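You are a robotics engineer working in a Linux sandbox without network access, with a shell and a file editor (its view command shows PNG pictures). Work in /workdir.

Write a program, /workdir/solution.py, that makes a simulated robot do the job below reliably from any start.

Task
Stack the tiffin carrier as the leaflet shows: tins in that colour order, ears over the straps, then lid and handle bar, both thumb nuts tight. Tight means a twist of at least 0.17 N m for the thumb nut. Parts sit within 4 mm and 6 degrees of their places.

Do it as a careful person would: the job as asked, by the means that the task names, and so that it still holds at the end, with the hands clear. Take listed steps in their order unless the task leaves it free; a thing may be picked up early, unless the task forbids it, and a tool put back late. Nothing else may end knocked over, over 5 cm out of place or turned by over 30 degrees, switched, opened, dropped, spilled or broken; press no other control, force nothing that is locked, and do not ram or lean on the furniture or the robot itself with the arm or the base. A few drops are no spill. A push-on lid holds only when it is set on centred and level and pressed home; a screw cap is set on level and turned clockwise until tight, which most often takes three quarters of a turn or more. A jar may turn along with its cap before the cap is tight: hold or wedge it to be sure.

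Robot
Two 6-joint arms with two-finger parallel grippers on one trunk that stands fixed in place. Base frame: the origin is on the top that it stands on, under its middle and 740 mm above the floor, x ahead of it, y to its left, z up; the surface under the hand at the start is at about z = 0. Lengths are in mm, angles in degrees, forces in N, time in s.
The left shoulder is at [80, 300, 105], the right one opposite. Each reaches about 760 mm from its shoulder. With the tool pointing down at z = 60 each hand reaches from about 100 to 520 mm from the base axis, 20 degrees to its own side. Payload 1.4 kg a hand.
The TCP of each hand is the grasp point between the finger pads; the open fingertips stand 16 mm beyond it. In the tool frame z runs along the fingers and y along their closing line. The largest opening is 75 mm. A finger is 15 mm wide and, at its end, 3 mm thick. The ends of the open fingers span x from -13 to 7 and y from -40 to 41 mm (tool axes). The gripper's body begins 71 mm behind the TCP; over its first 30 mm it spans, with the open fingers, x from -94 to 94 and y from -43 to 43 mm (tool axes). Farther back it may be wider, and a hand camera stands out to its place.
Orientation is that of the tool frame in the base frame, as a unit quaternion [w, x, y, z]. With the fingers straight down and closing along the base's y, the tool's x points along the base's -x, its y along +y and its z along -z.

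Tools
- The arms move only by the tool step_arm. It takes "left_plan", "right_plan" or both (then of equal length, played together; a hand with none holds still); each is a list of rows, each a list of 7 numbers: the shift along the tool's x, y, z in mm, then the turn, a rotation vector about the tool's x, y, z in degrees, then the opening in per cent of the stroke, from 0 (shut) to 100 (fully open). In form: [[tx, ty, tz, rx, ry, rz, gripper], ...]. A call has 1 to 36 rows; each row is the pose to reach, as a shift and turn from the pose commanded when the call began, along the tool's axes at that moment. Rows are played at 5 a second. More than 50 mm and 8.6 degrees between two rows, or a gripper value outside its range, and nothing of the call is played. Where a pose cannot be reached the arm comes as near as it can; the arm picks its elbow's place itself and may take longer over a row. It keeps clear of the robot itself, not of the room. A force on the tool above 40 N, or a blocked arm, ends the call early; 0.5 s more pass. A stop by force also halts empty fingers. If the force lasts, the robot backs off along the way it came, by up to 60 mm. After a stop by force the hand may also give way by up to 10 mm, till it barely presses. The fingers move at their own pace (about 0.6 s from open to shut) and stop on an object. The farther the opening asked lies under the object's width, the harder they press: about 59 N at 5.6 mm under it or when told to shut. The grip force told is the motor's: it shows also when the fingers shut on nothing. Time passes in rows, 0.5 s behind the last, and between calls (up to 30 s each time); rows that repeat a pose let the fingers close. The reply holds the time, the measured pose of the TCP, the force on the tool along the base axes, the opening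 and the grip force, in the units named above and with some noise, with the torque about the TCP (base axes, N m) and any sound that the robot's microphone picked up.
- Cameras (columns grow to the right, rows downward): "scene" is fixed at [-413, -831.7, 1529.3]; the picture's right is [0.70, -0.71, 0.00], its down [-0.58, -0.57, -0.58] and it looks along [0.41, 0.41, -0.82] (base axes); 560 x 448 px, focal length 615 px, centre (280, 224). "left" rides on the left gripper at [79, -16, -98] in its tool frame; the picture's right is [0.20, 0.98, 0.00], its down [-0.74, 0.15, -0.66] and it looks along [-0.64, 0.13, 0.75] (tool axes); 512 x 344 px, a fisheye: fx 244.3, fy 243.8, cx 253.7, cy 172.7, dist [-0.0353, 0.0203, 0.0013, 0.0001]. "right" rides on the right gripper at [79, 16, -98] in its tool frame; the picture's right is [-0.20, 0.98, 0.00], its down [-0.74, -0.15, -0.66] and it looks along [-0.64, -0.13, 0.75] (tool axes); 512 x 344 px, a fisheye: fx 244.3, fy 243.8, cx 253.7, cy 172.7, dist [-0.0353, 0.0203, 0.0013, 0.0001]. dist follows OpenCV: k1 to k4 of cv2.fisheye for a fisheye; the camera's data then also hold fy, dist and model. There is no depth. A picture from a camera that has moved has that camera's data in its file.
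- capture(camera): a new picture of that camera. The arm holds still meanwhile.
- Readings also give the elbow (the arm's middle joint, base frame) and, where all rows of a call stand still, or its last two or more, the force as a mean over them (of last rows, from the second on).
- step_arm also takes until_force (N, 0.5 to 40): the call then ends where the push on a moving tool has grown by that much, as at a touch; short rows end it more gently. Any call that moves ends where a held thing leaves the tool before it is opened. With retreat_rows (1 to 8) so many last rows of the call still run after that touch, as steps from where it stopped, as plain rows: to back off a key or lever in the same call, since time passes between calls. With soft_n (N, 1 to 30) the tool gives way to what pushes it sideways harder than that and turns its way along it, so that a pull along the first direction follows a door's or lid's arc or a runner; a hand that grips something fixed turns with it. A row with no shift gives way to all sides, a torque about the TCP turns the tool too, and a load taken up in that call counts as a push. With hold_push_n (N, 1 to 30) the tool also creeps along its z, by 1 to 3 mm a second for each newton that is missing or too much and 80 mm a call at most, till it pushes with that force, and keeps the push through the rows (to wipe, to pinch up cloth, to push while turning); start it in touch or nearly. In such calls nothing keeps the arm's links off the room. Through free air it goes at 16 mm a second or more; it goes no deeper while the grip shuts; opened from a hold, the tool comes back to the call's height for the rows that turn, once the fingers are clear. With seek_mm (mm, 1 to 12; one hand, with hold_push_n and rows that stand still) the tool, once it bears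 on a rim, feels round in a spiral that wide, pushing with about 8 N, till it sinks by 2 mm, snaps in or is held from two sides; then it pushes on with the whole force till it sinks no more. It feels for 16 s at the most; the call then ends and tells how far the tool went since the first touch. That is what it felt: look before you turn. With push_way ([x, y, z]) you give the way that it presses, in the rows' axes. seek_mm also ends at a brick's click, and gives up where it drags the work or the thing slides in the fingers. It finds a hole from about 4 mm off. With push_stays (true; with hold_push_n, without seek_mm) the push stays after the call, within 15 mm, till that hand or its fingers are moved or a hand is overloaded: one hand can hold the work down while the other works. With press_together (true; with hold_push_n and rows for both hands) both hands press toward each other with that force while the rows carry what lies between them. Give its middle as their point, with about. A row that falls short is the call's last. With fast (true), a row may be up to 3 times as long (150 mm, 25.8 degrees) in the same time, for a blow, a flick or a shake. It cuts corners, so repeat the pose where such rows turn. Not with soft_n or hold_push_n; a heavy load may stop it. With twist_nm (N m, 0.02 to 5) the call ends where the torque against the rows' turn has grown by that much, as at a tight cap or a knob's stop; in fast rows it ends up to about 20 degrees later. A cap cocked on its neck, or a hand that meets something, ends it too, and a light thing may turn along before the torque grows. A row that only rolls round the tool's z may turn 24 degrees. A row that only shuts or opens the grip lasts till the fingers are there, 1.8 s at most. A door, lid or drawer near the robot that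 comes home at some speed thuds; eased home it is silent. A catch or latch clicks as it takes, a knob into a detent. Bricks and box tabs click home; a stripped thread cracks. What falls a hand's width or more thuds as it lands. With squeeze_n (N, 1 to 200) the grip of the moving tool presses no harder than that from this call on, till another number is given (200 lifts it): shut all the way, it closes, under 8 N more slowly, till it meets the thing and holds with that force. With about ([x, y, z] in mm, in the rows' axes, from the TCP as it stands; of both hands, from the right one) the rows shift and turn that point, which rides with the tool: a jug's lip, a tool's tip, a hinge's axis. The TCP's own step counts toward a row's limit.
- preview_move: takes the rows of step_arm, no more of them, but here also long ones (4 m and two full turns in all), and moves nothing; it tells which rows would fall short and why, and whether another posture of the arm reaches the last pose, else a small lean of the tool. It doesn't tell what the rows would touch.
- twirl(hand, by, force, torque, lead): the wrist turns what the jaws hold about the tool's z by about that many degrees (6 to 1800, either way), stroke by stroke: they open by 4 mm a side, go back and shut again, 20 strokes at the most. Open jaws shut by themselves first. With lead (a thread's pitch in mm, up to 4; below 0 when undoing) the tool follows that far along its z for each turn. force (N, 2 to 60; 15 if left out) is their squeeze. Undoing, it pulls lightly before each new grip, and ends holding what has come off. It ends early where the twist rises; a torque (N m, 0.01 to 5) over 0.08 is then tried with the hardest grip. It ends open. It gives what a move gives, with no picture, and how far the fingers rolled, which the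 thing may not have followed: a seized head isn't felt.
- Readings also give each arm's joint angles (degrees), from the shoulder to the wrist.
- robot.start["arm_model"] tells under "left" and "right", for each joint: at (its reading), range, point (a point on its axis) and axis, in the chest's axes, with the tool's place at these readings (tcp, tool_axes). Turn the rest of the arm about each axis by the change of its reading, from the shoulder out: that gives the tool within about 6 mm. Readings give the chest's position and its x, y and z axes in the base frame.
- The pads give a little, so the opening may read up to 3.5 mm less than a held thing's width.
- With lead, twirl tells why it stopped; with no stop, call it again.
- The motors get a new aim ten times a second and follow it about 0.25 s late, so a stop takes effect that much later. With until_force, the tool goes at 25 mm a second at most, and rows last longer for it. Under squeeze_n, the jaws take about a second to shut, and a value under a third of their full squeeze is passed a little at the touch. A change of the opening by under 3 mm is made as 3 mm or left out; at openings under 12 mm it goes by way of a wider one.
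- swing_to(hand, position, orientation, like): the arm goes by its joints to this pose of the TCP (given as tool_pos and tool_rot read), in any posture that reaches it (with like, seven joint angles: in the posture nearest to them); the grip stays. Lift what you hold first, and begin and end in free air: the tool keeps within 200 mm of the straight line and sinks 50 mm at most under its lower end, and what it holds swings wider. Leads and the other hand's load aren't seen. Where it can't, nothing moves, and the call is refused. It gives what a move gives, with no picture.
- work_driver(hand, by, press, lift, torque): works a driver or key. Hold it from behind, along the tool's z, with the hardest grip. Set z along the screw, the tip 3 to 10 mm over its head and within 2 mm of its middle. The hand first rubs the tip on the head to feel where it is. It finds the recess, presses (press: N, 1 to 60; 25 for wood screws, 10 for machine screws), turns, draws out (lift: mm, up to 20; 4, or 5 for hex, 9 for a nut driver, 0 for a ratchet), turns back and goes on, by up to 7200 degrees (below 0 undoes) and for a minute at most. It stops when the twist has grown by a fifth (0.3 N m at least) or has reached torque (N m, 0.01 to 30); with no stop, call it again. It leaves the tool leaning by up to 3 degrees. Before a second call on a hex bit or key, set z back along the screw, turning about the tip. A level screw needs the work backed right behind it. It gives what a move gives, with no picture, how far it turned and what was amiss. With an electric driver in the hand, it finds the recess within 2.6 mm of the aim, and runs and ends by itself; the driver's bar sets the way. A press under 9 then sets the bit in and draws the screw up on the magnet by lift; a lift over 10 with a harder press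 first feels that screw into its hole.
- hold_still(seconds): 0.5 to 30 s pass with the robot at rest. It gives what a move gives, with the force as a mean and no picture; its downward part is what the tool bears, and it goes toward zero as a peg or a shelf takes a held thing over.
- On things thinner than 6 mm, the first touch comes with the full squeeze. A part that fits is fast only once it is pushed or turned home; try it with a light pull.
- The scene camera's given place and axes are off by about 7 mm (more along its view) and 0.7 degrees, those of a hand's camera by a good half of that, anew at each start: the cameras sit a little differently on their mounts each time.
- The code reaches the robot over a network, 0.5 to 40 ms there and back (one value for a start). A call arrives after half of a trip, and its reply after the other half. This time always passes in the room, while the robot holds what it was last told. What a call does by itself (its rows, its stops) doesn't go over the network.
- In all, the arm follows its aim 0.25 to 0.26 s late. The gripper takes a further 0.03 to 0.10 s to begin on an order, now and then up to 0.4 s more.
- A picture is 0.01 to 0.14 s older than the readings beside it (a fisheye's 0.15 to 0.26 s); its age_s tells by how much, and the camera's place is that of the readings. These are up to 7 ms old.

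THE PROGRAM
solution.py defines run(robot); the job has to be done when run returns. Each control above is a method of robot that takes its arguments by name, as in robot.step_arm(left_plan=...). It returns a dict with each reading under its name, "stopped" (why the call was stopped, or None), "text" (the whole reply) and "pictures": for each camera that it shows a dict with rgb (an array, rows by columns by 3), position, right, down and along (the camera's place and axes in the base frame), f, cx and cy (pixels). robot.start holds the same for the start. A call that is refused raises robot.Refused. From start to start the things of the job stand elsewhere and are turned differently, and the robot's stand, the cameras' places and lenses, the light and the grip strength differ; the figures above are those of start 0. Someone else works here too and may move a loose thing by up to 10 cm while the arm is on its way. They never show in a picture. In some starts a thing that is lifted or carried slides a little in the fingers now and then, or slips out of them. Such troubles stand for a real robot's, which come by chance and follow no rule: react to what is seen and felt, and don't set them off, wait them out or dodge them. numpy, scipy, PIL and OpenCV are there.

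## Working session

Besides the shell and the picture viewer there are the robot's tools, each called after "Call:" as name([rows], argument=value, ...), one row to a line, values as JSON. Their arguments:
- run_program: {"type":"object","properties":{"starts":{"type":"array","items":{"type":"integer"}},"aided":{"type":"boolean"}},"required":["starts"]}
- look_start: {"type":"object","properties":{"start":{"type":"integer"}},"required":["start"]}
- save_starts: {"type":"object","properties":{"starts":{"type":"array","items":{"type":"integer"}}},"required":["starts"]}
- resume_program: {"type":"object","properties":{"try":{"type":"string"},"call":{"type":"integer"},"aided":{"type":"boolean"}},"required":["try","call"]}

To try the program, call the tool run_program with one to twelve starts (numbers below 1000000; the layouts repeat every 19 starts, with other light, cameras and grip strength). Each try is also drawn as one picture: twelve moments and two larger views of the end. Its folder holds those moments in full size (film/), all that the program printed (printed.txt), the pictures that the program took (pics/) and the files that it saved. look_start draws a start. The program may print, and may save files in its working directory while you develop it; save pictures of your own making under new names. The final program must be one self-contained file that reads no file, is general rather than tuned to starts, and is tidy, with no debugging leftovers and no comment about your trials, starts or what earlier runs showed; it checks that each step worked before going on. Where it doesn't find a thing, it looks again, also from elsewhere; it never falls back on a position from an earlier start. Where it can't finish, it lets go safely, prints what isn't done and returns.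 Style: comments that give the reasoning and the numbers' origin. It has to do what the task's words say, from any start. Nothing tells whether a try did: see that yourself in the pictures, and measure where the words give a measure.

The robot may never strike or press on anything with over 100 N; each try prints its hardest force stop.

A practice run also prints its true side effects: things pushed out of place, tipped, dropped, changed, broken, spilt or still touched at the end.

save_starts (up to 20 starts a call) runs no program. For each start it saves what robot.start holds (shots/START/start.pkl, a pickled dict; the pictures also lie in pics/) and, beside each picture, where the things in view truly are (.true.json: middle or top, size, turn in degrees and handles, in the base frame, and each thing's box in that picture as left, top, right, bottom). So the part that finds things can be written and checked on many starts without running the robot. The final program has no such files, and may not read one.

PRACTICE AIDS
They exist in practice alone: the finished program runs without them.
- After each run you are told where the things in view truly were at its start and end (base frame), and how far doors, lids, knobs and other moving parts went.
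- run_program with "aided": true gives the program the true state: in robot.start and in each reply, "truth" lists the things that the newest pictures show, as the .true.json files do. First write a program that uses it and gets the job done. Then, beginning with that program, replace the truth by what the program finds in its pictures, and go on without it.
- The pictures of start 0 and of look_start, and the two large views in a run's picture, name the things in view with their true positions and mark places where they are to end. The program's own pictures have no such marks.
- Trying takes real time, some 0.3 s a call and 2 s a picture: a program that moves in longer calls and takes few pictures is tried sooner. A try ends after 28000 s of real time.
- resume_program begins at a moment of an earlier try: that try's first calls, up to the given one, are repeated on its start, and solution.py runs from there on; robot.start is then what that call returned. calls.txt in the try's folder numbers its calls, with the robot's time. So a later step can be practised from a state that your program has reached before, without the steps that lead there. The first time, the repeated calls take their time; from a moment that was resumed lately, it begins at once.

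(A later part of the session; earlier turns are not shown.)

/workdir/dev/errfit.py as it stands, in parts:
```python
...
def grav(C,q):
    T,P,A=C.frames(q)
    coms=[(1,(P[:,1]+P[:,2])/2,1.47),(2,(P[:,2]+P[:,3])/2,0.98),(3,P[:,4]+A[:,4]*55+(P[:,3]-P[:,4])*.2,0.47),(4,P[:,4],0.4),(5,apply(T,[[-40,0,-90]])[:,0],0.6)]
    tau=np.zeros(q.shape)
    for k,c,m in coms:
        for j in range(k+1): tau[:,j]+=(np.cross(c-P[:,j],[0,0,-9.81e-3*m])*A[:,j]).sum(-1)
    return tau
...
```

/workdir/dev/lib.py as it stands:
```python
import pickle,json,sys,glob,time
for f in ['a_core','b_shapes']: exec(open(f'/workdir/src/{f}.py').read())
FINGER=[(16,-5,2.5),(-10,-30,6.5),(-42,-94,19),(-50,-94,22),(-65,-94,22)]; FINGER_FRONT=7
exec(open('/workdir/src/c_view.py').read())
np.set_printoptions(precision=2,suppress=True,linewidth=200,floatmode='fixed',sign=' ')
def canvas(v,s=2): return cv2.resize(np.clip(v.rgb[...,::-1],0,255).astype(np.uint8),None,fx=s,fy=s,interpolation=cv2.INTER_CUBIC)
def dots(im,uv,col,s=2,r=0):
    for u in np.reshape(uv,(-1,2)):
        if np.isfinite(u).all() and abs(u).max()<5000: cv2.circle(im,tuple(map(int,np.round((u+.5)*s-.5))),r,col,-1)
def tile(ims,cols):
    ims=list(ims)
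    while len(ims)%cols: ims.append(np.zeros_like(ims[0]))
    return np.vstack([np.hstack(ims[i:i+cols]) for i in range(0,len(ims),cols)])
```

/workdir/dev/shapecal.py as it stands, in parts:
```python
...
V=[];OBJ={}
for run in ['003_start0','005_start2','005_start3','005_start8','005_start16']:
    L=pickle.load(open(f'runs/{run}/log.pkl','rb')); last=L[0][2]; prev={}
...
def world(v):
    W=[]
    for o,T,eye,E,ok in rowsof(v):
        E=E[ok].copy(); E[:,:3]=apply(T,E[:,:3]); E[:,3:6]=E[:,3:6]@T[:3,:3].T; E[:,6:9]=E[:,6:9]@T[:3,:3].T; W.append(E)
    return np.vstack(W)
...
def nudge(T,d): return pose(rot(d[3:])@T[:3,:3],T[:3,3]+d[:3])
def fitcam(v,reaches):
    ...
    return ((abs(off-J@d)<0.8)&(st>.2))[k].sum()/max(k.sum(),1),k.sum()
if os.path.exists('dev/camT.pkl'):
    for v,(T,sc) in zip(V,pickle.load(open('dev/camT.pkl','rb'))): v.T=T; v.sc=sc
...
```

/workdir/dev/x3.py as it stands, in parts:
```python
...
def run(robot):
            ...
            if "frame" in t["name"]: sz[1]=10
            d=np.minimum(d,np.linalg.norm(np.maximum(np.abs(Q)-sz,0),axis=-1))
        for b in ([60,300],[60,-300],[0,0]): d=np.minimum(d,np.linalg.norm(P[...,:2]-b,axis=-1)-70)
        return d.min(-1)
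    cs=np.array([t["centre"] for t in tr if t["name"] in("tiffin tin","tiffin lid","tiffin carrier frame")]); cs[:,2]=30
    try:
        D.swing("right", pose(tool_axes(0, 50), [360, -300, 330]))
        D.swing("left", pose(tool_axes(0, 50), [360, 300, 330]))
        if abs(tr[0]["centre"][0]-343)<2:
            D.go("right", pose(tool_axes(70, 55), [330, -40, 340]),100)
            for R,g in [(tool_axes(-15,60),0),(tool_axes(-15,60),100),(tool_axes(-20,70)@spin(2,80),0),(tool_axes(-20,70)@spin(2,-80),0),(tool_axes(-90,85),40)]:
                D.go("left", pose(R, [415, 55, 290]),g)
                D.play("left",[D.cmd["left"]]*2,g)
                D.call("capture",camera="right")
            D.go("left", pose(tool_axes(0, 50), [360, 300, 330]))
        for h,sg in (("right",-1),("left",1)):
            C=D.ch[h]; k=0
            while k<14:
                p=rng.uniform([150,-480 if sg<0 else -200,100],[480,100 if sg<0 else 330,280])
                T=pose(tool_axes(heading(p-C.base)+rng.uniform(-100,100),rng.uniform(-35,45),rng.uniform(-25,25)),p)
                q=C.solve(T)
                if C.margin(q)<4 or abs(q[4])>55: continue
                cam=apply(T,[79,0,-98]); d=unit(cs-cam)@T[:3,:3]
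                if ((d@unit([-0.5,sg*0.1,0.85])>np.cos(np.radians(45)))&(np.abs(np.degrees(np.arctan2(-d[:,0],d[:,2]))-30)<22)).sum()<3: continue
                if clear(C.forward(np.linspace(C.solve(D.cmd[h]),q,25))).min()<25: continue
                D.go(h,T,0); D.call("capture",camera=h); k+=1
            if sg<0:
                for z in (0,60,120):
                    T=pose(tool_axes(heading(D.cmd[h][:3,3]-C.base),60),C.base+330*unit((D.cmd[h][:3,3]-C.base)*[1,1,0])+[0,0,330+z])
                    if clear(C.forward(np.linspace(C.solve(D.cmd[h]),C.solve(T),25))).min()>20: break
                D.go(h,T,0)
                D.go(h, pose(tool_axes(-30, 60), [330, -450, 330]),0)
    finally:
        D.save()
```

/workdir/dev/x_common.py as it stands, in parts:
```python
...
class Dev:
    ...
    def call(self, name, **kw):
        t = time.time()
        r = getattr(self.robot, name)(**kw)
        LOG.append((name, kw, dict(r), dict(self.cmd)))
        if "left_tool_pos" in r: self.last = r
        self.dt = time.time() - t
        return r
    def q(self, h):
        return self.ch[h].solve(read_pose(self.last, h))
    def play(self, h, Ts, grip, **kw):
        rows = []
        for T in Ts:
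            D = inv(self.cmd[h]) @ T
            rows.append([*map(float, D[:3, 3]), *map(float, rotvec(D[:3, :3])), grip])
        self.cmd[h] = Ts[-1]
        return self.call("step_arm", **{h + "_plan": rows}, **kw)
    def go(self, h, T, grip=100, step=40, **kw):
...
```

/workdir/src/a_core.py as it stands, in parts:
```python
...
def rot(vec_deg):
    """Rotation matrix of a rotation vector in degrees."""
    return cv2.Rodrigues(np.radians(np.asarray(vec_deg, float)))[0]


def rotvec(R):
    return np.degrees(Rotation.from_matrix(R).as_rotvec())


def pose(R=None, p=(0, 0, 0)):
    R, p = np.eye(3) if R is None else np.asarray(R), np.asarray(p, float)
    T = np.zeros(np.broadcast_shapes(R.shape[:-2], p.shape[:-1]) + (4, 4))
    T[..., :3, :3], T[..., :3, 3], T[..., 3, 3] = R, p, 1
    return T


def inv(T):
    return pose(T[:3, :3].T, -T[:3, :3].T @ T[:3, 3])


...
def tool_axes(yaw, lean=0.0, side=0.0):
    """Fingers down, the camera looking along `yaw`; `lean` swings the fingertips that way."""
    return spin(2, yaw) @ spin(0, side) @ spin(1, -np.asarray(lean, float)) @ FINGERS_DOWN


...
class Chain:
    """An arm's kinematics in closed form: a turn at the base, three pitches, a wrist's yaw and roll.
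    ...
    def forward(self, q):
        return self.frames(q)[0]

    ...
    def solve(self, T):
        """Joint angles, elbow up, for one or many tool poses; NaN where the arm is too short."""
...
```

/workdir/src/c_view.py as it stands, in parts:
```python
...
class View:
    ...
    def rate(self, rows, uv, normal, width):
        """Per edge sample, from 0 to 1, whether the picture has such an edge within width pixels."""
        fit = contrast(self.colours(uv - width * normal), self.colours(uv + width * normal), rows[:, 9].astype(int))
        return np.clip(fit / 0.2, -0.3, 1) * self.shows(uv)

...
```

```bash
cd /workdir && cat > dev/errfit2.py <<'E'
exec(open('dev/errfit.py').read().split('for key in')[0])
for key in sorted({(d['run'],d['hand']) for d in D}):
    d=[x for x in D if (x['run'],x['hand'])==key and x['sc'][1]>150]
    if len(d)<9: continue
    C=Chain(st,key[1]); q=np.array([x['q'] for x in d]); T=np.array([x['T'] for x in d]); T[:,2,3]+=0.7
    M0=inv(d[0]['tool'])@d[0]['T0']; tau=grav(C,q); lag=np.clip(np.array([x['qc'] for x in d])-q,-1.5,1.5)
    vel=np.diff(q,axis=0,prepend=q[:1]); vel/=np.abs(vel).max(1,keepdims=True)+1e-6
    print(key,len(d))
    if key in[('005_start8','right'),('003_start0','right'),('005_start16','left')]:
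        for x,t,v in zip(d,T,vel):
            E=t@inv(M0); print('    ',np.round(x['q']).astype(int),x['tool'][:3,3].astype(int),E[:3,3]-x['tool'][:3,3],rotvec(E[:3,:3]@x['tool'][:3,:3].T))
    for name,feats,base in [('vel',[tau,vel],0),('base',[],1),('base+g',[tau],1),('base+g+lag',[tau,lag],1),('base+g+vel',[tau,vel],1)]:
        def res(x,raw=False):
            dq=x[6:12]+sum(f*x[18+6*i:24+6*i] for i,f in enumerate(feats))
            P=pose(rot(x[15:18]*base),x[12:15]*base*3+C.base)@pose(None,-C.base)@C.forward(q+dq)@M0@pose(rot(x[3:6]),x[:3])
            e=np.c_[T[:,:3,3]-P[:,:3,3],rotvec(T[:,:3,:3]@P[:,:3,:3].transpose(0,2,1))]
            if raw: return e
            return np.r_[(e/[.5,.5,.5,.12,.12,.12]).ravel(),x[:3]/2.5,x[3:6]/.3,x[6:]/3]
        x=least_squares(res,np.zeros(18+6*len(feats))).x
        print('  %-10s'%name,np.sqrt((res(x,1)**2).mean(0)),x[12:18] if name in('base+g',) else '')
E
python3 dev/errfit2.py
```

```text
('003_start0', 'right') 12
     [ -7 -10   2 -17   2   6] [ 328 -329  221] [ 1.09  1.91  0.50] [ 0.57  0.51  0.68]
     [-10  -9  -2  -4  16  48] [ 299 -329  229] [ 0.81  1.31 -2.63] [ 1.28  0.58  0.17]
     [ 15 -18   8  -5   3  10] [ 240 -251  212] [ 0.29 -1.55 -1.88] [ 0.49  0.83  0.92]
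     [17 -7  6 -8  1  3] [ 276 -233  189] [-2.21 -2.05 -1.70] [ 0.23  1.10  0.84]
     [ 9 -1  2 -8  0  0] [ 305 -260  184] [-0.62  0.98 -1.36] [ 0.46  0.96  0.93]
     [ 22   1  14 -10  -3  -8] [ 256 -223  127] [ 1.97 -2.63  0.93] [ 0.31  1.34 -0.34]
     [ 26 -24  48 -43  -4 -10] [ 240 -217   58] [ 0.57 -4.41 -1.76] [-0.97  1.35  0.50]
     [ 16 -19  11  -7   2   8] [ 241 -249  206] [ 1.91  0.95 -5.85] [ 0.15  0.27  0.34]
     [ 10  -5 -14 -18  -3  -4] [ 375 -247  286] [-0.52 -0.50 -4.01] [ 0.06  1.13  1.42]
     [-17  23 -15  -9   0  -3] [ 379 -399  133] [ 1.66  3.52  1.15] [ 1.24  0.01  0.74]
     [-29 -25  44 -28   4  18] [ 196 -379   78] [ 1.28  4.66 -1.96] [ 1.71  0.36  0.33]
     [-19   4  -9 -11   7  17] [ 347 -391  205] [ 0.45 -0.97 -3.30] [ 1.34  0.24  0.25]
  vel        [ 1.01  1.42  1.16  0.32  0.14  0.21] 
  base       [ 0.90  1.35  1.80  0.21  0.30  0.37] 
  base+g     [ 0.90  1.34  1.78  0.21  0.28  0.36] [ 3.31  0.02 -1.12 -0.03 -1.08 -0.22]
  base+g+lag [ 0.86  0.89  1.56  0.22  0.31  0.15] 
  base+g+vel [ 0.64  0.86  1.03  0.16  0.08  0.16] 
('005_start16', 'left') 14
     [-38  41 -44 -12 -45 -99] [401 -73 162] [  6.42  21.20 -10.47] [ 4.39  4.76  2.37]
     [-38  -5  14 -34   6 -15] [ 321  131  153] [-4.02 10.91 -4.78] [ 1.80  3.16  1.48]
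     [-74  26 -10 -21  31 -58] [275 -36 135] [10.98 20.88 -1.54] [ 2.73  0.88  3.07]
     [-31  16 -13 -10 -28  59] [ 295   28  200] [ 3.58  5.15 -0.46] [ 3.23  2.86  1.33]
     [-15 -26  24 -16 -20 -72] [ 258  230  173] [-6.65  7.80 -3.55] [ 0.47  4.96  2.70]
     [-43  -6  27 -50   3 -15] [ 309   94  109] [-2.07 17.99 -4.06] [ 2.32  3.33  1.25]
     [-25   0   1 -17 -17 -67] [ 345  159  182] [-4.39 11.81 -4.83] [ 1.88  3.85  3.05]
     [-60   2 -15 -13  -8 -45] [ 231   16  253] [ 5.43 19.99 -8.98] [ 3.87  2.86  2.30]
     [-53   6 -11 -20   5   2] [ 277   27  217] [-2.67 13.22 -4.96] [ 2.69  2.39  1.16]
     [ -5   7 -15  -8 -14 -39] [ 377  255  220] [-8.95 -0.50 -0.16] [ 0.41  4.02  2.26]
     [-52   0  16 -41   1  36] [ 253   17  122] [ 3.19 15.80 -4.79] [ 3.17  2.59  2.00]
     [-28  34 -41  -9 -16 -64] [ 456   82  173] [-6.11 12.36 -3.73] [ 2.17  4.33  3.24]
     [-17  -7  -4  -7 -38 -60] [ 292  151  248] [-1.56  8.96 -4.79] [ 1.74  4.74  1.83]
     [-29 -17  21 -42  -8 -11] [ 318  138  187] [-6.19 10.11 -9.35] [ 1.15  4.24  1.14]
  vel        [ 1.79  2.33  1.87  0.41  0.39  0.46] 
  base       [ 1.84  1.71  1.58  0.30  0.34  0.72] 
  base+g     [ 1.95  1.69  1.32  0.22  0.30  0.66] [ 6.22  1.21 -0.44  0.95 -0.52  0.09]
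  base+g+lag [ 1.48  1.06  1.05  0.15  0.20  0.42] 
  base+g+vel [ 0.82  1.23  0.71  0.19  0.16  0.28] 
('005_start16', 'right') 14
  vel        [ 1.83  1.65  2.48  0.39  0.39  0.63] 
  base       [ 2.37  2.87  4.00  0.59  0.72  0.92] 
  base+g     [ 2.25  2.70  3.26  0.54  0.40  0.84] [-0.90 -2.64  3.62 -1.32 -0.64  0.17]
  base+g+lag [ 1.99  2.41  1.78  0.38  0.40  0.64] 
  base+g+vel [ 1.21  1.36  1.18  0.26  0.34  0.58] 
('005_start2', 'left') 14
  vel        [ 1.31  1.61  1.48  0.34  0.25  0.28] 
  base       [ 1.00  1.81  0.86  0.51  0.28  0.33] 
  base+g     [ 1.02  1.74  0.78  0.31  0.17  0.37] [ 4.32 -0.42 -0.52  0.33  0.15  0.03]
  base+g+lag [ 0.74  1.49  0.83  0.31  0.16  0.27] 
  base+g+vel [ 0.70  1.03  0.50  0.26  0.14  0.20] 
('005_start2', 'right') 14
  vel        [ 0.99  1.42  1.12  0.29  0.18  0.26] 
  base       [ 0.76  1.39  1.35  0.42  0.36  0.52] 
  base+g     [ 0.77  1.42  1.14  0.32  0.24  0.49] [ 2.81  0.31  0.81 -0.23 -0.89  0.20]
  base+g+lag [ 0.74  1.21  0.85  0.27  0.19  0.32] 
  base+g+vel [ 0.36  0.87  0.61  0.20  0.13  0.24] 
('005_start3', 'left') 14
  vel        [ 1.31  1.92  1.64  0.43  0.27  0.35] 
  base       [ 2.38  2.26  1.26  0.57  0.54  0.70] 
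  base+g     [ 2.12  2.19  1.25  0.39  0.29  0.66] [ 0.52  1.31  3.73  1.14 -1.56  0.33]
  base+g+lag [ 1.94  2.01  1.23  0.35  0.27  0.48] 
  base+g+vel [ 0.87  0.74  0.76  0.32  0.12  0.31] 
('005_start3', 'right') 14
  vel        [ 3.42  3.57  2.04  0.42  0.29  0.59] 
  base       [ 2.13  2.78  1.17  0.39  0.34  0.74] 
  base+g     [ 2.13  2.78  1.07  0.36  0.20  0.74] [-3.30  0.40  0.11  0.26 -0.84 -0.33]
  base+g+lag [ 1.63  2.46  0.85  0.27  0.19  0.53] 
  base+g+vel [ 1.63  2.23  0.85  0.19  0.24  0.50] 
('005_start8', 'left') 14
  vel        [ 1.11  1.22  1.31  0.30  0.24  0.32] 
  base       [ 1.34  1.23  0.82  0.34  0.35  0.36] 
  base+g     [ 1.17  1.05  0.87  0.27  0.25  0.35] [ 1.52 -0.57  0.49  0.02 -1.23  0.02]
  base+g+lag [ 1.01  1.13  0.73  0.17  0.20  0.29] 
  base+g+vel [ 0.79  0.93  0.63  0.16  0.21  0.26] 
('005_start8', 'right') 14
     [ 56 -16  17 -17   9  43] [ 190 -109  173] [ 8.47 -6.12 -8.02] [-2.57  1.25 -2.38]
     [ 38 -36  52 -57 -15  -1] [ 274 -186  104] [ 10.15  -3.25 -12.45] [-1.68  2.67 -0.14]
     [ 15   6  -1 -17  34  93] [ 384 -157  176] [ -1.53   3.99 -10.17] [-1.75  3.54 -1.98]
     [ 34  -8   7 -11  16  -2] [ 226 -129  195] [  9.14  -4.22 -11.14] [-2.00  2.03 -0.29]
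     [ 23 -18   6 -10  23  62] [ 269 -180  233] [  0.48   2.60 -11.04] [-1.34  3.74 -2.16]
     [ 47 -18  27 -36  -7  10] [ 257 -127  146] [ 9.54 -6.88 -9.61] [-2.14  2.26 -0.33]
     [ 18 -11  16 -23  16   3] [ 285 -178  166] [  4.96   0.70 -12.50] [-1.88  2.22 -0.41]
     [-52 -28  36 -19  30 100] [ 220 -429  126] [ 10.80  15.62 -10.00] [ 3.06  2.92 -1.55]
     [ 30 -39  37 -33   4  49] [ 254 -212  164] [  6.65  -0.92 -13.41] [-1.21  2.90 -1.44]
     [ -4  -8  13 -34  17  51] [ 388 -308  184] [  0.43  10.58 -12.54] [-0.19  3.20 -0.42]
     [ 30 -12  17 -11  14  29] [ 223 -182  158] [ 5.49 -1.24 -9.28] [-1.73  2.13 -1.48]
     [-14  -2  12 -11  21  80] [ 314 -345  142] [ 0.76 13.41 -7.86] [ 0.29  3.63 -1.35]
     [ -8 -12  20  -8  19  95] [ 279 -319  143] [ 3.39  6.04 -8.15] [ 0.52  3.18 -2.54]
     [ 12 -30  33 -29  20  50] [ 267 -228  152] [  4.98  -0.85 -12.09] [-1.30  3.52 -0.89]
  vel        [ 2.26  3.54  1.51  0.24  0.24  0.39] 
  base       [ 1.56  2.19  1.37  0.36  0.41  0.85] 
  base+g     [ 1.53  2.17  1.32  0.33  0.29  0.80] [ 5.03  0.49 -1.87 -0.11 -0.09  0.02]
  base+g+lag [ 1.51  2.28  1.06  0.25  0.19  0.42] 
  base+g+vel [ 0.97  1.10  0.89  0.18  0.19  0.31] 
```

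```bash
cd /workdir && python3 - <<'E'
s=open('dev/x3.py').read()
a=s.index('        if abs(tr[0]'); b=s.index('        for h,sg in')
s=s[:a]+s[b:]
s=s.replace('(("right",-1),("left",1))','(("right",-1),)').replace('k<14','k<26')
s=s.replace('''            C=D.ch[h]; k=0
''','''            C=D.ch[h]; k=0
            T=pose(tool_axes(35,18),[255,-185,215]); q0=C.solve(T)
            D.go(h,T,0)
            for i in range(3):
                D.call("capture",camera=h); D.call("hold_still",seconds=0.5)
            for j in range(6):
                for sgn in (1,-1):
                    e=np.eye(6)[j]*sgn
                    D.play(h,[C.forward(q0+e*a) for a in (3,3,1.5,0,0,0)],0); D.call("capture",camera=h)
''')
s=s.replace('''D.go(h,T,0); D.call("capture",camera=h); k+=1''','''D.go(h,T,0); D.play(h,[C.forward(q-a*np.array([1,1,1,1,1,1])) for a in (2.5,2.5,1.2,0,0,0)],0); D.call("capture",camera=h); k+=1''')
a=s.index('            if sg<0:'); b=s.index('    finally')
s=s[:a]+s[b:]
open('dev/x4.py','w').write(s)
E
cat src/a_core.py dev/x_common.py dev/x4.py > solution.py
```

```text
(no output)
```

Call:
run_program(starts=[3,8,10], aided=true)

```text
start 3: the program crashed; ended at 29 s after 35 calls; force stops 0; side effects: none; picture: runs/006_start3/film.png
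truly, at the start (base frame, mm): tiffin carrier frame middle [404.0, -134.0, 86.0], turned -159.0 degrees; tiffin tin middle [410.0, -384.0, 31.0], turned 92.0 degrees; tiffin tin middle [251.0, 63.0, 31.0], turned -180.0 degrees; tiffin tin middle [411.0, 49.0, 31.0], turned -91.0 degrees; tiffin lid middle [232.0, -312.0, 22.0], turned 95.0 degrees; handle bar middle [339.0, 166.0, 30.0], turned -1.0 degrees; thumb nut middle [364.0, 258.0, 11.0], turned -27.0 degrees; thumb nut middle [430.0, 207.0, 15.0], turned -3.0 degrees; parts board middle [346.0, -338.0, 4.0], turned -90.0 degrees; parts board middle [338.0, 111.0, 4.0], turned -91.0 degrees; face towel middle [451.0, -558.0, 24.0], its own corners [[440.0, -492.0, 18.0], [481.0, -569.0, 3.0], [481.0, -497.0, 22.0], [351.0, -653.0, 4.0]], 24% lying open; tiffin carrier leaflet middle [626.0, -95.0, 133.0], turned -90.0 degrees
truly, at the end (base frame, mm): tiffin carrier frame middle [404.0, -134.0, 86.0], turned -159.0 degrees; tiffin tin middle [410.0, -384.0, 31.0], turned 92.0 degrees; tiffin tin middle [251.0, 63.0, 31.0], turned -180.0 degrees; tiffin tin middle [411.0, 49.0, 31.0], turned -91.0 degrees; tiffin lid middle [232.0, -312.0, 22.0], turned 95.0 degrees; handle bar middle [339.0, 166.0, 30.0], turned -1.0 degrees; thumb nut middle [364.0, 258.0, 11.0], turned -27.0 degrees; thumb nut middle [430.0, 207.0, 15.0], turned -3.0 degrees; parts board middle [346.0, -338.0, 4.0], turned -90.0 degrees; parts board middle [338.0, 111.0, 4.0], turned -91.0 degrees; tiffin carrier leaflet middle [626.0, -95.0, 133.0], turned -90.0 degrees
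Traceback (most recent call last):
  File "solution.py", line 243, in run
    D.go(h,T,0); D.play(h,[C.forward(q-a*np.array([1,1,1,1,1,1])) for a in (2.5,2.5,1.2,0,0,0)],0); D.call("capture",camera=h); k+=1
                 ~~~~~~^^^^^^^^^^^^^^^^^^^^^^^^^^^^^^^^^^^^^^^^^^^^^^^^^^^^^^^^^^^^^^^^^^^^^^^^^^^
  File "solution.py", line 178, in play
    return self.call("step_arm", **{h + "_plan": rows}, **kw)
           ~~~~~~~~~^^^^^^^^^^^^^^^^^^^^^^^^^^^^^^^^^^^^^^^^^
  File "solution.py", line 165, in call
    r = getattr(self.robot, name)(**kw)
Refused: row 1 steps farther than a row can; nothing moved

start 8: the program crashed; ended at 30 s after 35 calls; force stops 0; side effects: none; picture: runs/006_start8/film.png
truly, at the start (base frame, mm): tiffin carrier frame middle [339.0, -55.0, 86.0], turned 7.0 degrees; tiffin tin middle [431.0, -259.0, 31.0], turned 84.0 degrees; tiffin tin middle [271.0, 158.0, 31.0], turned -94.0 degrees; tiffin tin middle [420.0, 148.0, 31.0], turned -94.0 degrees; tiffin lid middle [265.0, -263.0, 22.0], turned -85.0 degrees; handle bar middle [343.0, 291.0, 30.0], turned -165.0 degrees; thumb nut middle [474.0, 293.0, 15.0], turned -139.0 degrees; thumb nut middle [387.0, 359.0, 10.0], turned 24.0 degrees; parts board middle [340.0, -257.0, 4.0], turned -85.0 degrees; parts board middle [350.0, 213.0, 4.0], turned -94.0 degrees; face towel middle [451.0, -458.0, 24.0], its own corners [[440.0, -392.0, 18.0], [481.0, -469.0, 3.0], [481.0, -397.0, 22.0], [351.0, -553.0, 4.0]], 24% lying open; tiffin carrier leaflet middle [623.0, -82.0, 133.0], turned -91.0 degrees; gift napkin middle [461.0, -628.0, 18.0], its own corners [[406.0, -704.0, 25.0], [506.0, -669.0, 2.0], [506.0, -670.0, 20.0], [362.0, -624.0, 5.0]], 22% lying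 open; ribbon spool middle [667.0, 585.0, 15.0], turned 90.0 degrees
truly, at the end (base frame, mm): tiffin carrier frame middle [339.0, -55.0, 86.0], turned 7.0 degrees; tiffin tin middle [431.0, -259.0, 31.0], turned 84.0 degrees; tiffin tin middle [271.0, 158.0, 31.0], turned -94.0 degrees; tiffin tin middle [420.0, 148.0, 31.0], turned -94.0 degrees; tiffin lid middle [265.0, -263.0, 22.0], turned -85.0 degrees; handle bar middle [343.0, 291.0, 30.0], turned -165.0 degrees; thumb nut middle [474.0, 293.0, 15.0], turned -139.0 degrees; thumb nut middle [387.0, 359.0, 10.0], turned 24.0 degrees; parts board middle [340.0, -257.0, 4.0], turned -85.0 degrees; parts board middle [350.0, 213.0, 4.0], turned -94.0 degrees; tiffin carrier leaflet middle [623.0, -82.0, 133.0], turned -91.0 degrees; face towel middle [451.0, -458.0, 24.0], its own corners [[440.0, -392.0, 18.0], [481.0, -469.0, 3.0], [481.0, -397.0, 22.0], [351.0, -553.0, 4.0]], 24% lying open
Traceback (most recent call last):
  File "solution.py", line 243, in run
    D.go(h,T,0); D.play(h,[C.forward(q-a*np.array([1,1,1,1,1,1])) for a in (2.5,2.5,1.2,0,0,0)],0); D.call("capture",camera=h); k+=1
                 ~~~~~~^^^^^^^^^^^^^^^^^^^^^^^^^^^^^^^^^^^^^^^^^^^^^^^^^^^^^^^^^^^^^^^^^^^^^^^^^^^
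  File "solution.py", line 178, in play
    return self.call("step_arm", **{h + "_plan": rows}, **kw)
           ~~~~~~~~~^^^^^^^^^^^^^^^^^^^^^^^^^^^^^^^^^^^^^^^^^
  File "solution.py", line 165, in call
    r = getattr(self.robot, name)(**kw)
Refused: row 1 steps farther than a row can; nothing moved

start 10: the program crashed; ended at 30 s after 35 calls; force stops 0; side effects: none; picture: runs/006_start10/film.png
truly, at the start (base frame, mm): tiffin carrier frame middle [382.0, -47.0, 86.0], turned 27.0 degrees; tiffin tin middle [426.0, -251.0, 31.0], turned -91.0 degrees; tiffin tin middle [236.0, 154.0, 31.0], turned 26.0 degrees; tiffin tin middle [427.0, 150.0, 31.0], turned -90.0 degrees; tiffin lid middle [249.0, -242.0, 22.0], turned 179.0 degrees; handle bar middle [352.0, 265.0, 30.0], turned 0.0 degrees; thumb nut middle [307.0, 322.0, 15.0], turned 90.0 degrees; thumb nut middle [486.0, 317.0, 15.0], turned -117.0 degrees; parts board middle [351.0, -249.0, 4.0], turned -91.0 degrees; parts board middle [352.0, 210.0, 4.0], turned -90.0 degrees; face towel middle [451.0, -458.0, 24.0], its own corners [[440.0, -392.0, 18.0], [481.0, -469.0, 3.0], [481.0, -397.0, 22.0], [351.0, -553.0, 4.0]], 24% lying open; tiffin carrier leaflet middle [631.0, -64.0, 133.0], turned -88.0 degrees; gift napkin middle [461.0, -628.0, 18.0], its own corners [[406.0, -704.0, 25.0], [506.0, -669.0, 2.0], [506.0, -670.0, 20.0], [362.0, -624.0, 5.0]], 22% lying open; ribbon spool middle [677.0, -595.0, 15.0], turned 90.0 degrees
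truly, at the end (base frame, mm): tiffin carrier frame middle [382.0, -47.0, 86.0], turned 27.0 degrees; tiffin tin middle [426.0, -251.0, 31.0], turned -91.0 degrees; tiffin tin middle [236.0, 154.0, 31.0], turned 26.0 degrees; tiffin tin middle [427.0, 150.0, 31.0], turned -90.0 degrees; tiffin lid middle [249.0, -242.0, 22.0], turned 179.0 degrees; handle bar middle [352.0, 265.0, 30.0], turned 0.0 degrees; thumb nut middle [307.0, 322.0, 15.0], turned 90.0 degrees; thumb nut middle [486.0, 317.0, 15.0], turned -117.0 degrees; parts board middle [351.0, -249.0, 4.0], turned -91.0 degrees; parts board middle [352.0, 210.0, 4.0], turned -90.0 degrees; tiffin carrier leaflet middle [631.0, -64.0, 133.0], turned -88.0 degrees
Traceback (most recent call last):
  File "solution.py", line 243, in run
    D.go(h,T,0); D.play(h,[C.forward(q-a*np.array([1,1,1,1,1,1])) for a in (2.5,2.5,1.2,0,0,0)],0); D.call("capture",camera=h); k+=1
                 ~~~~~~^^^^^^^^^^^^^^^^^^^^^^^^^^^^^^^^^^^^^^^^^^^^^^^^^^^^^^^^^^^^^^^^^^^^^^^^^^^
  File "solution.py", line 178, in play
    return self.call("step_arm", **{h + "_plan": rows}, **kw)
           ~~~~~~~~~^^^^^^^^^^^^^^^^^^^^^^^^^^^^^^^^^^^^^^^^^
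  File "solution.py", line 165, in call
    r = getattr(self.robot, name)(**kw)
Refused: row 1 steps farther than a row can; nothing moved
```

```bash
cd /workdir && export OMP_NUM_THREADS=1 OPENBLAS_NUM_THREADS=1 && python3 - <<'E'
s=open('dev/shapecal.py').read()
s=s[:s.index("if os.path.exists('dev/camT.pkl')")]
s=s.replace("['003_start0','005_start2','005_start3','005_start8','005_start16']","sys.argv[2:]").replace(">=3 or",">=1 or")
s+='''
prev=None
for v in V:
    if prev is not None and prev.run==v.run and prev.hand==v.hand: v.T=v.T0@inv(prev.T0)@prev.T
    s=fitcam(v,[10,8,6,4,3,2,2]); v.sc=s
    if s[0]<.55:
        best=(*s,v.T); v.T=v.T0
        E=world(v); E=E[E[:,9]!=ANY][::3]
        G=np.array([[0,0,0,*(v.T[:3,:3]@[a,b,c])] for a in np.arange(-7,7.1,.5) for b in np.arange(-7,7.1,.5) for c in (-3,0,3)])
        Ts=np.array([nudge(v.T,g) for g in G]); M=v.T@np.linalg.inv(Ts)
        sc=v.rate(E,*v.lay(E,M),2).mean(-1)
        for i in np.argsort(-sc)[:3]:
            v.T=Ts[i]; s=fitcam(v,[12,10,8,6,4,3,2,2])
            if s[0]>best[0]: best=(*s,v.T)
        v.T=best[2]; v.sc=best[:2]
    if v.sc[0]>.55: prev=v
print(np.array([v.sc[0] for v in V]))
pickle.dump([dict(run=v.run,hand=v.hand,T=v.T,T0=v.T0,tool=v.tool,q=v.q,qc=v.qc,sc=v.sc) for v in V],open(sys.argv[1],'wb'))
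'''
open('dev/camfit.py','w').write(s)
E
time python3 dev/camfit.py dev/camdata2.pkl 006_start3 006_start8 006_start10
cat > dev/errfit3.py <<'E'
exec(open('dev/errfit.py').read().split('for key in')[0].replace('camdata','camdata2'))
for key in sorted({(d['run'],d['hand']) for d in D}):
    d=[x for x in D if (x['run'],x['hand'])==key]
    C=Chain(st,key[1]); M0=inv(d[0]['tool'])@d[0]['T0']
    e=np.array([C.solve(x['T']@inv(M0))-C.solve(x['T0']@inv(M0)) for x in d])
    print(key,e[0])
    for i in range(1,15): print('  ',i,e[i]-e[i-1],d[i]['q']-d[i-1]['q'])
E
python3 dev/errfit3.py
```

```text
[ 0.83  0.83  0.82  0.81  0.83  0.82  0.82  0.82  0.82  0.82  0.82  0.83  0.82  0.82  0.82  0.88  0.86  0.85  0.86  0.88  0.87  0.88  0.88  0.87  0.88  0.87  0.87  0.87  0.88  0.86  0.84  0.85  0.84
  0.84  0.84  0.85  0.83  0.84  0.84  0.85  0.84  0.83  0.85  0.85  0.84]
('006_start10', 'right') [ 1.12 -0.28  0.35 -1.50 -1.69  0.13]
   1 [ 0.37  0.07  0.10 -0.02 -0.07 -0.10] [ 0.20 -0.01  0.01 -0.03  0.11  0.15]
   2 [-0.02 -0.01  0.03 -0.04  0.01  0.02] [ 0.01 -0.02  0.01  0.00 -0.00 -0.01]
   3 [ 0.27 -0.03 -0.01  0.05  0.07  0.14] [ 1.04  0.24  0.06  0.12  0.03 -0.08]
   4 [-0.36  0.05 -0.03 -0.01  0.02  0.01] [-0.66  0.03 -0.02 -0.01  0.12  0.05]
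   5 [ 0.11 -0.01  0.20 -0.13 -0.09 -0.10] [ 0.16  1.10  0.56  0.01 -0.05 -0.24]
   6 [-0.04  0.03 -0.15  0.10  0.13  0.17] [ 0.36 -1.01  0.08 -0.04 -0.07 -0.18]
   7 [ 0.10 -0.03  0.02  0.01 -0.03 -0.08] [-0.15  0.16  0.44 -0.03  0.17  0.10]
   8 [ 0.02 -0.03  0.03 -0.04 -0.00 -0.03] [-0.02  0.38 -1.30  0.10 -0.06  0.05]
   9 [ 0.01  0.09 -0.05  0.07  0.00  0.02] [ 0.04 -0.10  0.57  0.37 -0.06 -0.06]
   10 [ 0.16 -0.06  0.02 -0.03 -0.10 -0.10] [-0.18  0.02 -0.00 -1.01  0.20  0.21]
   11 [-0.09  0.06 -0.05  0.02  0.18  0.08] [ 0.01  0.01 -0.08  0.63  0.71 -0.04]
   12 [ 0.09 -0.05  0.07 -0.05 -0.25 -0.08] [-0.08 -0.16  0.22 -0.22 -1.32  0.07]
   13 [-0.22 -0.02  0.00  0.03  0.08  0.18] [ 0.14  0.00 -0.00  0.01  0.05  0.44]
   14 [ 0.22 -0.02  0.01 -0.01 -0.03 -0.18] [-0.10  0.07 -0.08  0.07  0.16 -0.66]
('006_start3', 'right') [ 1.07 -4.10  0.74 -1.17 -0.25 -6.80]
   1 [ 0.52 -0.03  0.36  0.18 -0.04 -0.03] [ 0.02  0.00  0.02 -0.03 -0.01 -0.02]
   2 [ 0.02  0.03 -0.04  0.02 -0.01 -0.01] [ 0.01 -0.02  0.01  0.00 -0.00 -0.01]
   3 [ 0.24  0.08 -0.00 -0.05  0.08  0.11] [ 0.58  0.15  0.39  0.36  0.15  0.22]
   4 [-0.27 -0.04 -0.05  0.06 -0.08 -0.05] [-0.46 -0.03  0.19  0.02 -0.13 -0.03]
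   5 [ 0.16  0.07  0.02 -0.01  0.02  0.01] [ 0.00  0.66  0.05  0.11  0.08  0.07]
   6 [-0.21 -0.05 -0.01 -0.04  0.02  0.07] [ 0.22 -0.96  0.12  0.01 -0.11 -0.04]
   7 [ 0.18  0.04 -0.07  0.10 -0.04 -0.15] [-0.11  0.10  0.49  0.11  0.06 -0.03]
   8 [-0.07 -0.02 -0.04  0.02  0.02  0.05] [ 0.06  0.14 -0.99  0.18 -0.15  0.10]
   9 [ 0.05  0.08 -0.04  0.03 -0.04  0.00] [-0.05  0.05  0.19  0.46  0.04 -0.09]
   10 [ 0.12 -0.09  0.10 -0.07 -0.03  0.02] [-0.14 -0.13  0.18 -1.01  0.05  0.05]
   11 [-0.05  0.05 -0.04  0.01  0.18  0.02] [ 0.08 -0.04  0.01  0.05  0.46 -0.04]
   12 [ 0.05 -0.03  0.07 -0.02 -0.26 -0.03] [-0.11  0.10  0.03  0.13 -1.11  0.04]
   13 [-0.06 -0.06  0.06 -0.03  0.03  0.04] [ 0.11 -0.01 -0.01  0.01  0.17  0.45]
   14 [ 0.01  0.01 -0.04  0.02 -0.01 -0.12] [-0.01  0.01 -0.01  0.04  0.14 -0.71]
('006_start8', 'right') [-1.87  2.29  0.20 -0.35 -0.39 -0.53]
   1 [ 0.45  0.02  0.39  0.17  0.06  0.38] [ 0.03  0.01 -0.01  0.00  0.01  0.08]
   2 [-0.01 -0.00 -0.00 -0.01  0.01  0.01] [ 0.01 -0.03  0.04 -0.02 -0.00 -0.01]
   3 [ 0.31  0.09 -0.10  0.05  0.02  0.03] [ 0.57  0.21 -0.00  0.34  0.08  0.27]
   4 [-0.28 -0.06  0.16 -0.10  0.05  0.03] [-0.00 -0.02  0.17 -0.00 -0.13 -0.23]
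   5 [ 0.16  0.10 -0.10  0.07 -0.06 -0.07] [-0.09  1.06  0.14  0.10  0.08  0.03]
   6 [-0.10 -0.12  0.13 -0.08 -0.01  0.06] [ 0.08 -1.41  0.02  0.07  0.05  0.07]
   7 [ 0.04  0.04 -0.02 -0.00  0.02 -0.07] [ 0.07  0.57  0.68 -0.04 -0.11 -0.10]
   8 [ 0.07  0.05 -0.06  0.07  0.00  0.02] [-0.17 -0.06 -0.64  0.00  0.02  0.19]
   9 [ 0.01 -0.07  0.00  0.05 -0.03 -0.01] [ 0.04 -0.02  0.27  0.92  0.01 -0.06]
   10 [-0.08  0.09 -0.05 -0.05  0.04  0.01] [ 0.08 -0.04  0.06 -1.34  0.06  0.08]
   11 [-0.04  0.05 -0.04  0.01  0.08 -0.00] [ 0.00 -0.02 -0.01  0.07  0.35 -0.06]
   12 [-0.01 -0.06  0.06 -0.06 -0.14  0.06] [-0.04 -0.10  0.08 -0.01 -0.85 -0.08]
   13 [ 0.08 -0.02  0.02  0.03  0.01  0.00] [-0.08  0.11 -0.09  0.18  0.32  0.88]
   14 [-0.03 -0.01 -0.05  0.04  0.01 -0.10] [ 0.05 -0.03  0.01 -0.08  0.15 -1.14]
real	0m13.005s
user	0m12.659s
sys	0m0.348s
```

```bash
cd /workdir
python3 - <<'E'
s=open('dev/x4.py').read()
a=s.index('            T=pose(tool_axes(35,18)'); b=s.index('            while k<26')
s=s[:a]+s[b:]
s=s.replace('(2.5,2.5,1.2,0,0,0)','(1.5,2.5,1.2,0,0,0,0)')
open('dev/x4.py','w').write(s)
E
cat src/a_core.py dev/x_common.py dev/x4.py > solution.py
```

```text
(no output)
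```

Call:
run_program(starts=[3,8,16], aided=true)

```text
start 3: the program ran to its end; ended at 105 s after 80 calls; force stops 0; side effects: none; picture: runs/007_start3/film.png
truly, at the start (base frame, mm): tiffin carrier frame middle [404.0, -134.0, 86.0], turned -159.0 degrees; tiffin tin middle [410.0, -384.0, 31.0], turned 92.0 degrees; tiffin tin middle [251.0, 63.0, 31.0], turned -180.0 degrees; tiffin tin middle [411.0, 49.0, 31.0], turned -91.0 degrees; tiffin lid middle [232.0, -312.0, 22.0], turned 95.0 degrees; handle bar middle [339.0, 166.0, 30.0], turned -1.0 degrees; thumb nut middle [364.0, 258.0, 11.0], turned -27.0 degrees; thumb nut middle [430.0, 207.0, 15.0], turned -3.0 degrees; parts board middle [346.0, -338.0, 4.0], turned -90.0 degrees; parts board middle [338.0, 111.0, 4.0], turned -91.0 degrees; face towel middle [451.0, -558.0, 24.0], its own corners [[440.0, -492.0, 18.0], [481.0, -569.0, 3.0], [481.0, -497.0, 22.0], [351.0, -653.0, 4.0]], 24% lying open; tiffin carrier leaflet middle [626.0, -95.0, 133.0], turned -90.0 degrees
truly, at the end (base frame, mm): tiffin carrier frame middle [404.0, -134.0, 86.0], turned -159.0 degrees; tiffin tin middle [410.0, -384.0, 31.0], turned 92.0 degrees; tiffin tin middle [251.0, 63.0, 31.0], turned -180.0 degrees; tiffin tin middle [411.0, 49.0, 31.0], turned -91.0 degrees; tiffin lid middle [232.0, -312.0, 22.0], turned 95.0 degrees; handle bar middle [339.0, 166.0, 30.0], turned -1.0 degrees; thumb nut middle [364.0, 258.0, 11.0], turned -27.0 degrees; thumb nut middle [430.0, 207.0, 15.0], turned -3.0 degrees; parts board middle [346.0, -338.0, 4.0], turned -90.0 degrees; face towel middle [451.0, -558.0, 24.0], its own corners [[440.0, -492.0, 18.0], [481.0, -569.0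, 3.0], [481.0, -497.0, 22.0], [351.0, -653.0, 4.0]], 24% lying open; tiffin carrier leaflet middle [626.0, -95.0, 133.0], turned -90.0 degrees; parts board middle [338.0, 111.0, 4.0], turned -91.0 degrees

start 8: the program ran to its end; ended at 106 s after 80 calls; force stops 0; side effects: none; picture: runs/007_start8/film.png
truly, at the start (base frame, mm): tiffin carrier frame middle [339.0, -55.0, 86.0], turned 7.0 degrees; tiffin tin middle [431.0, -259.0, 31.0], turned 84.0 degrees; tiffin tin middle [271.0, 158.0, 31.0], turned -94.0 degrees; tiffin tin middle [420.0, 148.0, 31.0], turned -94.0 degrees; tiffin lid middle [265.0, -263.0, 22.0], turned -85.0 degrees; handle bar middle [343.0, 291.0, 30.0], turned -165.0 degrees; thumb nut middle [474.0, 293.0, 15.0], turned -139.0 degrees; thumb nut middle [387.0, 359.0, 10.0], turned 24.0 degrees; parts board middle [340.0, -257.0, 4.0], turned -85.0 degrees; parts board middle [350.0, 213.0, 4.0], turned -94.0 degrees; face towel middle [451.0, -458.0, 24.0], its own corners [[440.0, -392.0, 18.0], [481.0, -469.0, 3.0], [481.0, -397.0, 22.0], [351.0, -553.0, 4.0]], 24% lying open; tiffin carrier leaflet middle [623.0, -82.0, 133.0], turned -91.0 degrees; gift napkin middle [461.0, -628.0, 18.0], its own corners [[406.0, -704.0, 25.0], [506.0, -669.0, 2.0], [506.0, -670.0, 20.0], [362.0, -624.0, 5.0]], 22% lying open; ribbon spool middle [667.0, 585.0, 15.0], turned 90.0 degrees
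truly, at the end (base frame, mm): tiffin carrier frame middle [339.0, -55.0, 86.0], turned 7.0 degrees; tiffin tin middle [431.0, -259.0, 31.0], turned 84.0 degrees; tiffin tin middle [271.0, 158.0, 31.0], turned -94.0 degrees; tiffin tin middle [420.0, 148.0, 31.0], turned -94.0 degrees; tiffin lid middle [292.0, -276.0, 22.0], turned -83.0 degrees; handle bar middle [343.0, 291.0, 30.0], turned -165.0 degrees; thumb nut middle [474.0, 293.0, 15.0], turned -139.0 degrees; thumb nut middle [387.0, 359.0, 10.0], turned 24.0 degrees; parts board middle [340.0, -257.0, 4.0], turned -85.0 degrees; face towel middle [451.0, -458.0, 24.0], its own corners [[440.0, -392.0, 18.0], [481.0, -469.0, 3.0], [481.0, -397.0, 22.0], [351.0, -553.0, 4.0]], 24% lying open; parts board middle [350.0, 213.0, 4.0], turned -94.0 degrees; tiffin carrier leaflet middle [623.0, -82.0, 133.0], turned -91.0 degrees; gift napkin middle [461.0, -628.0, 18.0], its own corners [[406.0, -704.0, 25.0], [506.0, -669.0, 2.0], [506.0, -670.0, 20.0], [362.0, -624.0, 5.0]], 22% lying open

start 16: the program ran to its end; ended at 102 s after 80 calls; force stops 0; side effects: none; picture: runs/007_start16/film.png
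truly, at the start (base frame, mm): tiffin carrier frame middle [297.0, -145.0, 86.0], turned 34.0 degrees; tiffin tin middle [420.0, -362.0, 31.0], turned -93.0 degrees; tiffin tin middle [256.0, 69.0, 31.0], turned 3.0 degrees; tiffin tin middle [428.0, 52.0, 31.0], turned -90.0 degrees; tiffin lid middle [225.0, -376.0, 22.0], turned 25.0 degrees; handle bar middle [353.0, 168.0, 30.0], turned 0.0 degrees; thumb nut middle [309.0, 225.0, 15.0], turned 90.0 degrees; thumb nut middle [473.0, 209.0, 15.0], turned 85.0 degrees; parts board middle [345.0, -359.0, 4.0], turned -93.0 degrees; parts board middle [353.0, 113.0, 4.0], turned -90.0 degrees; tiffin carrier leaflet middle [624.0, -155.0, 133.0], turned -93.0 degrees; face towel middle [451.0, -558.0, 24.0], its own corners [[440.0, -492.0, 18.0], [481.0, -569.0, 3.0], [481.0, -497.0, 22.0], [351.0, -653.0, 4.0]], 24% lying open
truly, at the end (base frame, mm): tiffin carrier frame middle [297.0, -145.0, 86.0], turned 34.0 degrees; tiffin tin middle [420.0, -362.0, 31.0], turned -93.0 degrees; tiffin tin middle [256.0, 69.0, 31.0], turned 3.0 degrees; tiffin tin middle [428.0, 52.0, 31.0], turned -90.0 degrees; tiffin lid middle [225.0, -376.0, 22.0], turned 25.0 degrees; handle bar middle [353.0, 168.0, 30.0], turned 0.0 degrees; thumb nut middle [309.0, 225.0, 15.0], turned 90.0 degrees; thumb nut middle [473.0, 209.0, 15.0], turned 85.0 degrees; parts board middle [353.0, 113.0, 4.0], turned -90.0 degrees; parts board middle [345.0, -359.0, 4.0], turned -93.0 degrees; tiffin carrier leaflet middle [624.0, -155.0, 133.0], turned -93.0 degrees
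```

```bash
cd /workdir && export OMP_NUM_THREADS=1 OPENBLAS_NUM_THREADS=1 && python3 dev/camfit.py dev/camdata2.pkl 007_start3 007_start8 007_start16 >/dev/null
cat > dev/errfit3.py <<'E'
exec(open('dev/errfit.py').read().split('for key in')[0].replace('camdata','camdata2'))
for key in sorted({(d['run'],d['hand']) for d in D}):
    d=[x for x in D if (x['run'],x['hand'])==key and x['sc'][1]>250]
    C=Chain(st,key[1]); q=np.array([x['q'] for x in d]); T=np.array([x['T'] for x in d]); T[:,2,3]+=0.7
    Ms=np.array([inv(x['tool'])@x['T0'] for x in d]); M0=pose(Rotation.from_matrix(Ms[:,:3,:3]).mean().as_matrix(),Ms[:,:3,3].mean(0)); print(Ms[:,:3,3].std(0),rotvec(Ms[:,:3,:3]).std(0))
    q=np.array([C.solve(x['T0']@inv(M0)) for x in d])
    tau=grav(C,q); L0=C.links.copy()
    print(key,len(d),tau.mean(0),tau.std(0))
    tm=tau-tau.mean(0)
    for name,feats,base in [('g',[tm],0),('base',[],1),('base+g',[tm],1),('base+g+sg',[tm,np.tanh(tau/.03)*.1],1),('base+g+sg+link',[tm,np.tanh(tau/.03)*.1],2),('base+g+q',[tm,q/100],1),('base+g+sin',[tm,np.sin(np.radians(q))*.3,np.cos(np.radians(q))*.3],1)]:
        def res(x,raw=False):
            dq=x[6:12]+sum(f*x[36+6*i:42+6*i] for i,f in enumerate(feats))
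            C.links=L0+x[18:36].reshape(6,3)*(base>1)*.5
            P=pose(rot(x[15:18]*(base>0)),x[12:15]*(base>0)*3+C.base)@pose(None,-C.base)@C.forward(q+dq)@M0@pose(rot(x[3:6]),x[:3])
            e=np.c_[T[:,:3,3]-P[:,:3,3],rotvec(T[:,:3,:3]@P[:,:3,:3].transpose(0,2,1))]
            if raw: return e
            return np.r_[(e/[.5,.5,.5,.12,.12,.12]).ravel(),x[:3]/2.5,x[3:6]/.3,x[6:]/3]
        x=least_squares(res,np.zeros(36+6*len(feats))).x
        print('  %-14s'%name,np.sqrt((res(x,1)**2).mean(0)))
        if name=='base+g+sg': print('      ',x[:12],x[12:15]*3,x[15:18],'\n      ',x[36:])
E
python3 dev/errfit3.py
```

```text
[ 0.24  0.53  0.17] [ 0.05  0.05  0.05]
('007_start16', 'right') 26 [ 0.00  5.08  5.34  0.63  0.03  0.00] [ 0.00  2.37  0.17  0.20  0.15  0.01]
  g              [ 0.91  1.32  1.16  0.25  0.18  0.11]
  base           [ 0.31  0.30  0.49  0.11  0.12  0.08]
  base+g         [ 0.33  0.32  0.48  0.06  0.08  0.05]
  base+g+sg      [ 0.33  0.32  0.48  0.06  0.08  0.05]
       [-0.79  3.31 -2.65  0.12  0.04  0.10  0.14  0.32 -0.23 -0.69 -1.23 -2.07] [-1.65 -0.06 -2.47] [-0.02 -0.88  0.14] 
       [ 0.00  0.04  0.04  0.13  0.70  0.47  0.00  0.03 -0.02 -0.07  0.39  1.54]
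  base+g+sg+link [ 0.35  0.28  0.41  0.07  0.07  0.06]
  base+g+q       [ 0.33  0.33  0.47  0.06  0.08  0.06]
  base+g+sin     [ 0.30  0.30  0.41  0.07  0.08  0.04]
[ 0.28  0.20  0.18] [ 0.05  0.06  0.05]
('007_start3', 'right') 24 [ 0.00  3.98  5.37  0.65 -0.04 -0.00] [ 0.00  2.63  0.23  0.27  0.14  0.01]
  g              [ 2.95  6.63  2.44  0.57  0.43  1.46]
  base           [ 1.73  3.89  1.06  0.60  0.25  1.52]
  base+g         [ 1.67  3.94  1.18  0.53  0.27  1.46]
  base+g+sg      [ 1.66  3.90  1.21  0.53  0.28  1.45]
       [-0.21 -3.23 -1.40  0.08  0.20  0.22 -0.39  0.44 -0.16 -3.22  0.23 -4.11] [-17.71  -2.33   7.60] [ 0.57 -0.75 -0.39] 
       [  0.00   0.11   0.55   0.35   3.00  -3.63  -0.00   0.04  -0.02  -0.32   1.02 -13.20]
  base+g+sg+link [ 1.42  3.68  1.05  0.52  0.34  1.44]
  base+g+q       [ 1.69  3.70  1.14  0.52  0.27  1.36]
  base+g+sin     [ 1.77  3.57  1.14  0.50  0.26  1.34]
[ 0.17  0.36  0.21] [ 0.06  0.05  0.04]
('007_start8', 'right') 24 [ 0.00  3.36  5.37  0.68 -0.10 -0.00] [ 0.00  1.76  0.24  0.27  0.09  0.01]
  g              [ 2.28  3.26  1.91  0.28  0.15  0.10]
  base           [ 0.31  0.34  0.47  0.08  0.13  0.07]
  base+g         [ 0.30  0.27  0.39  0.06  0.08  0.06]
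  base+g+sg      [ 0.32  0.24  0.38  0.05  0.08  0.07]
       [-0.18 -2.81  8.59 -0.09  0.03  0.06 -0.14  0.09 -0.01  3.14 -0.40 -1.25] [13.84  1.13 -3.24] [-0.07 -0.54 -0.14] 
       [-0.00  0.04  0.10  0.41  0.28  0.32 -0.00  0.01 -0.00  0.31  0.86  1.06]
  base+g+sg+link [ 0.29  0.22  0.34  0.04  0.08  0.07]
  base+g+q       [ 0.27  0.26  0.36  0.05  0.08  0.05]
  base+g+sin     [ 0.24  0.25  0.35  0.04  0.08  0.04]
```

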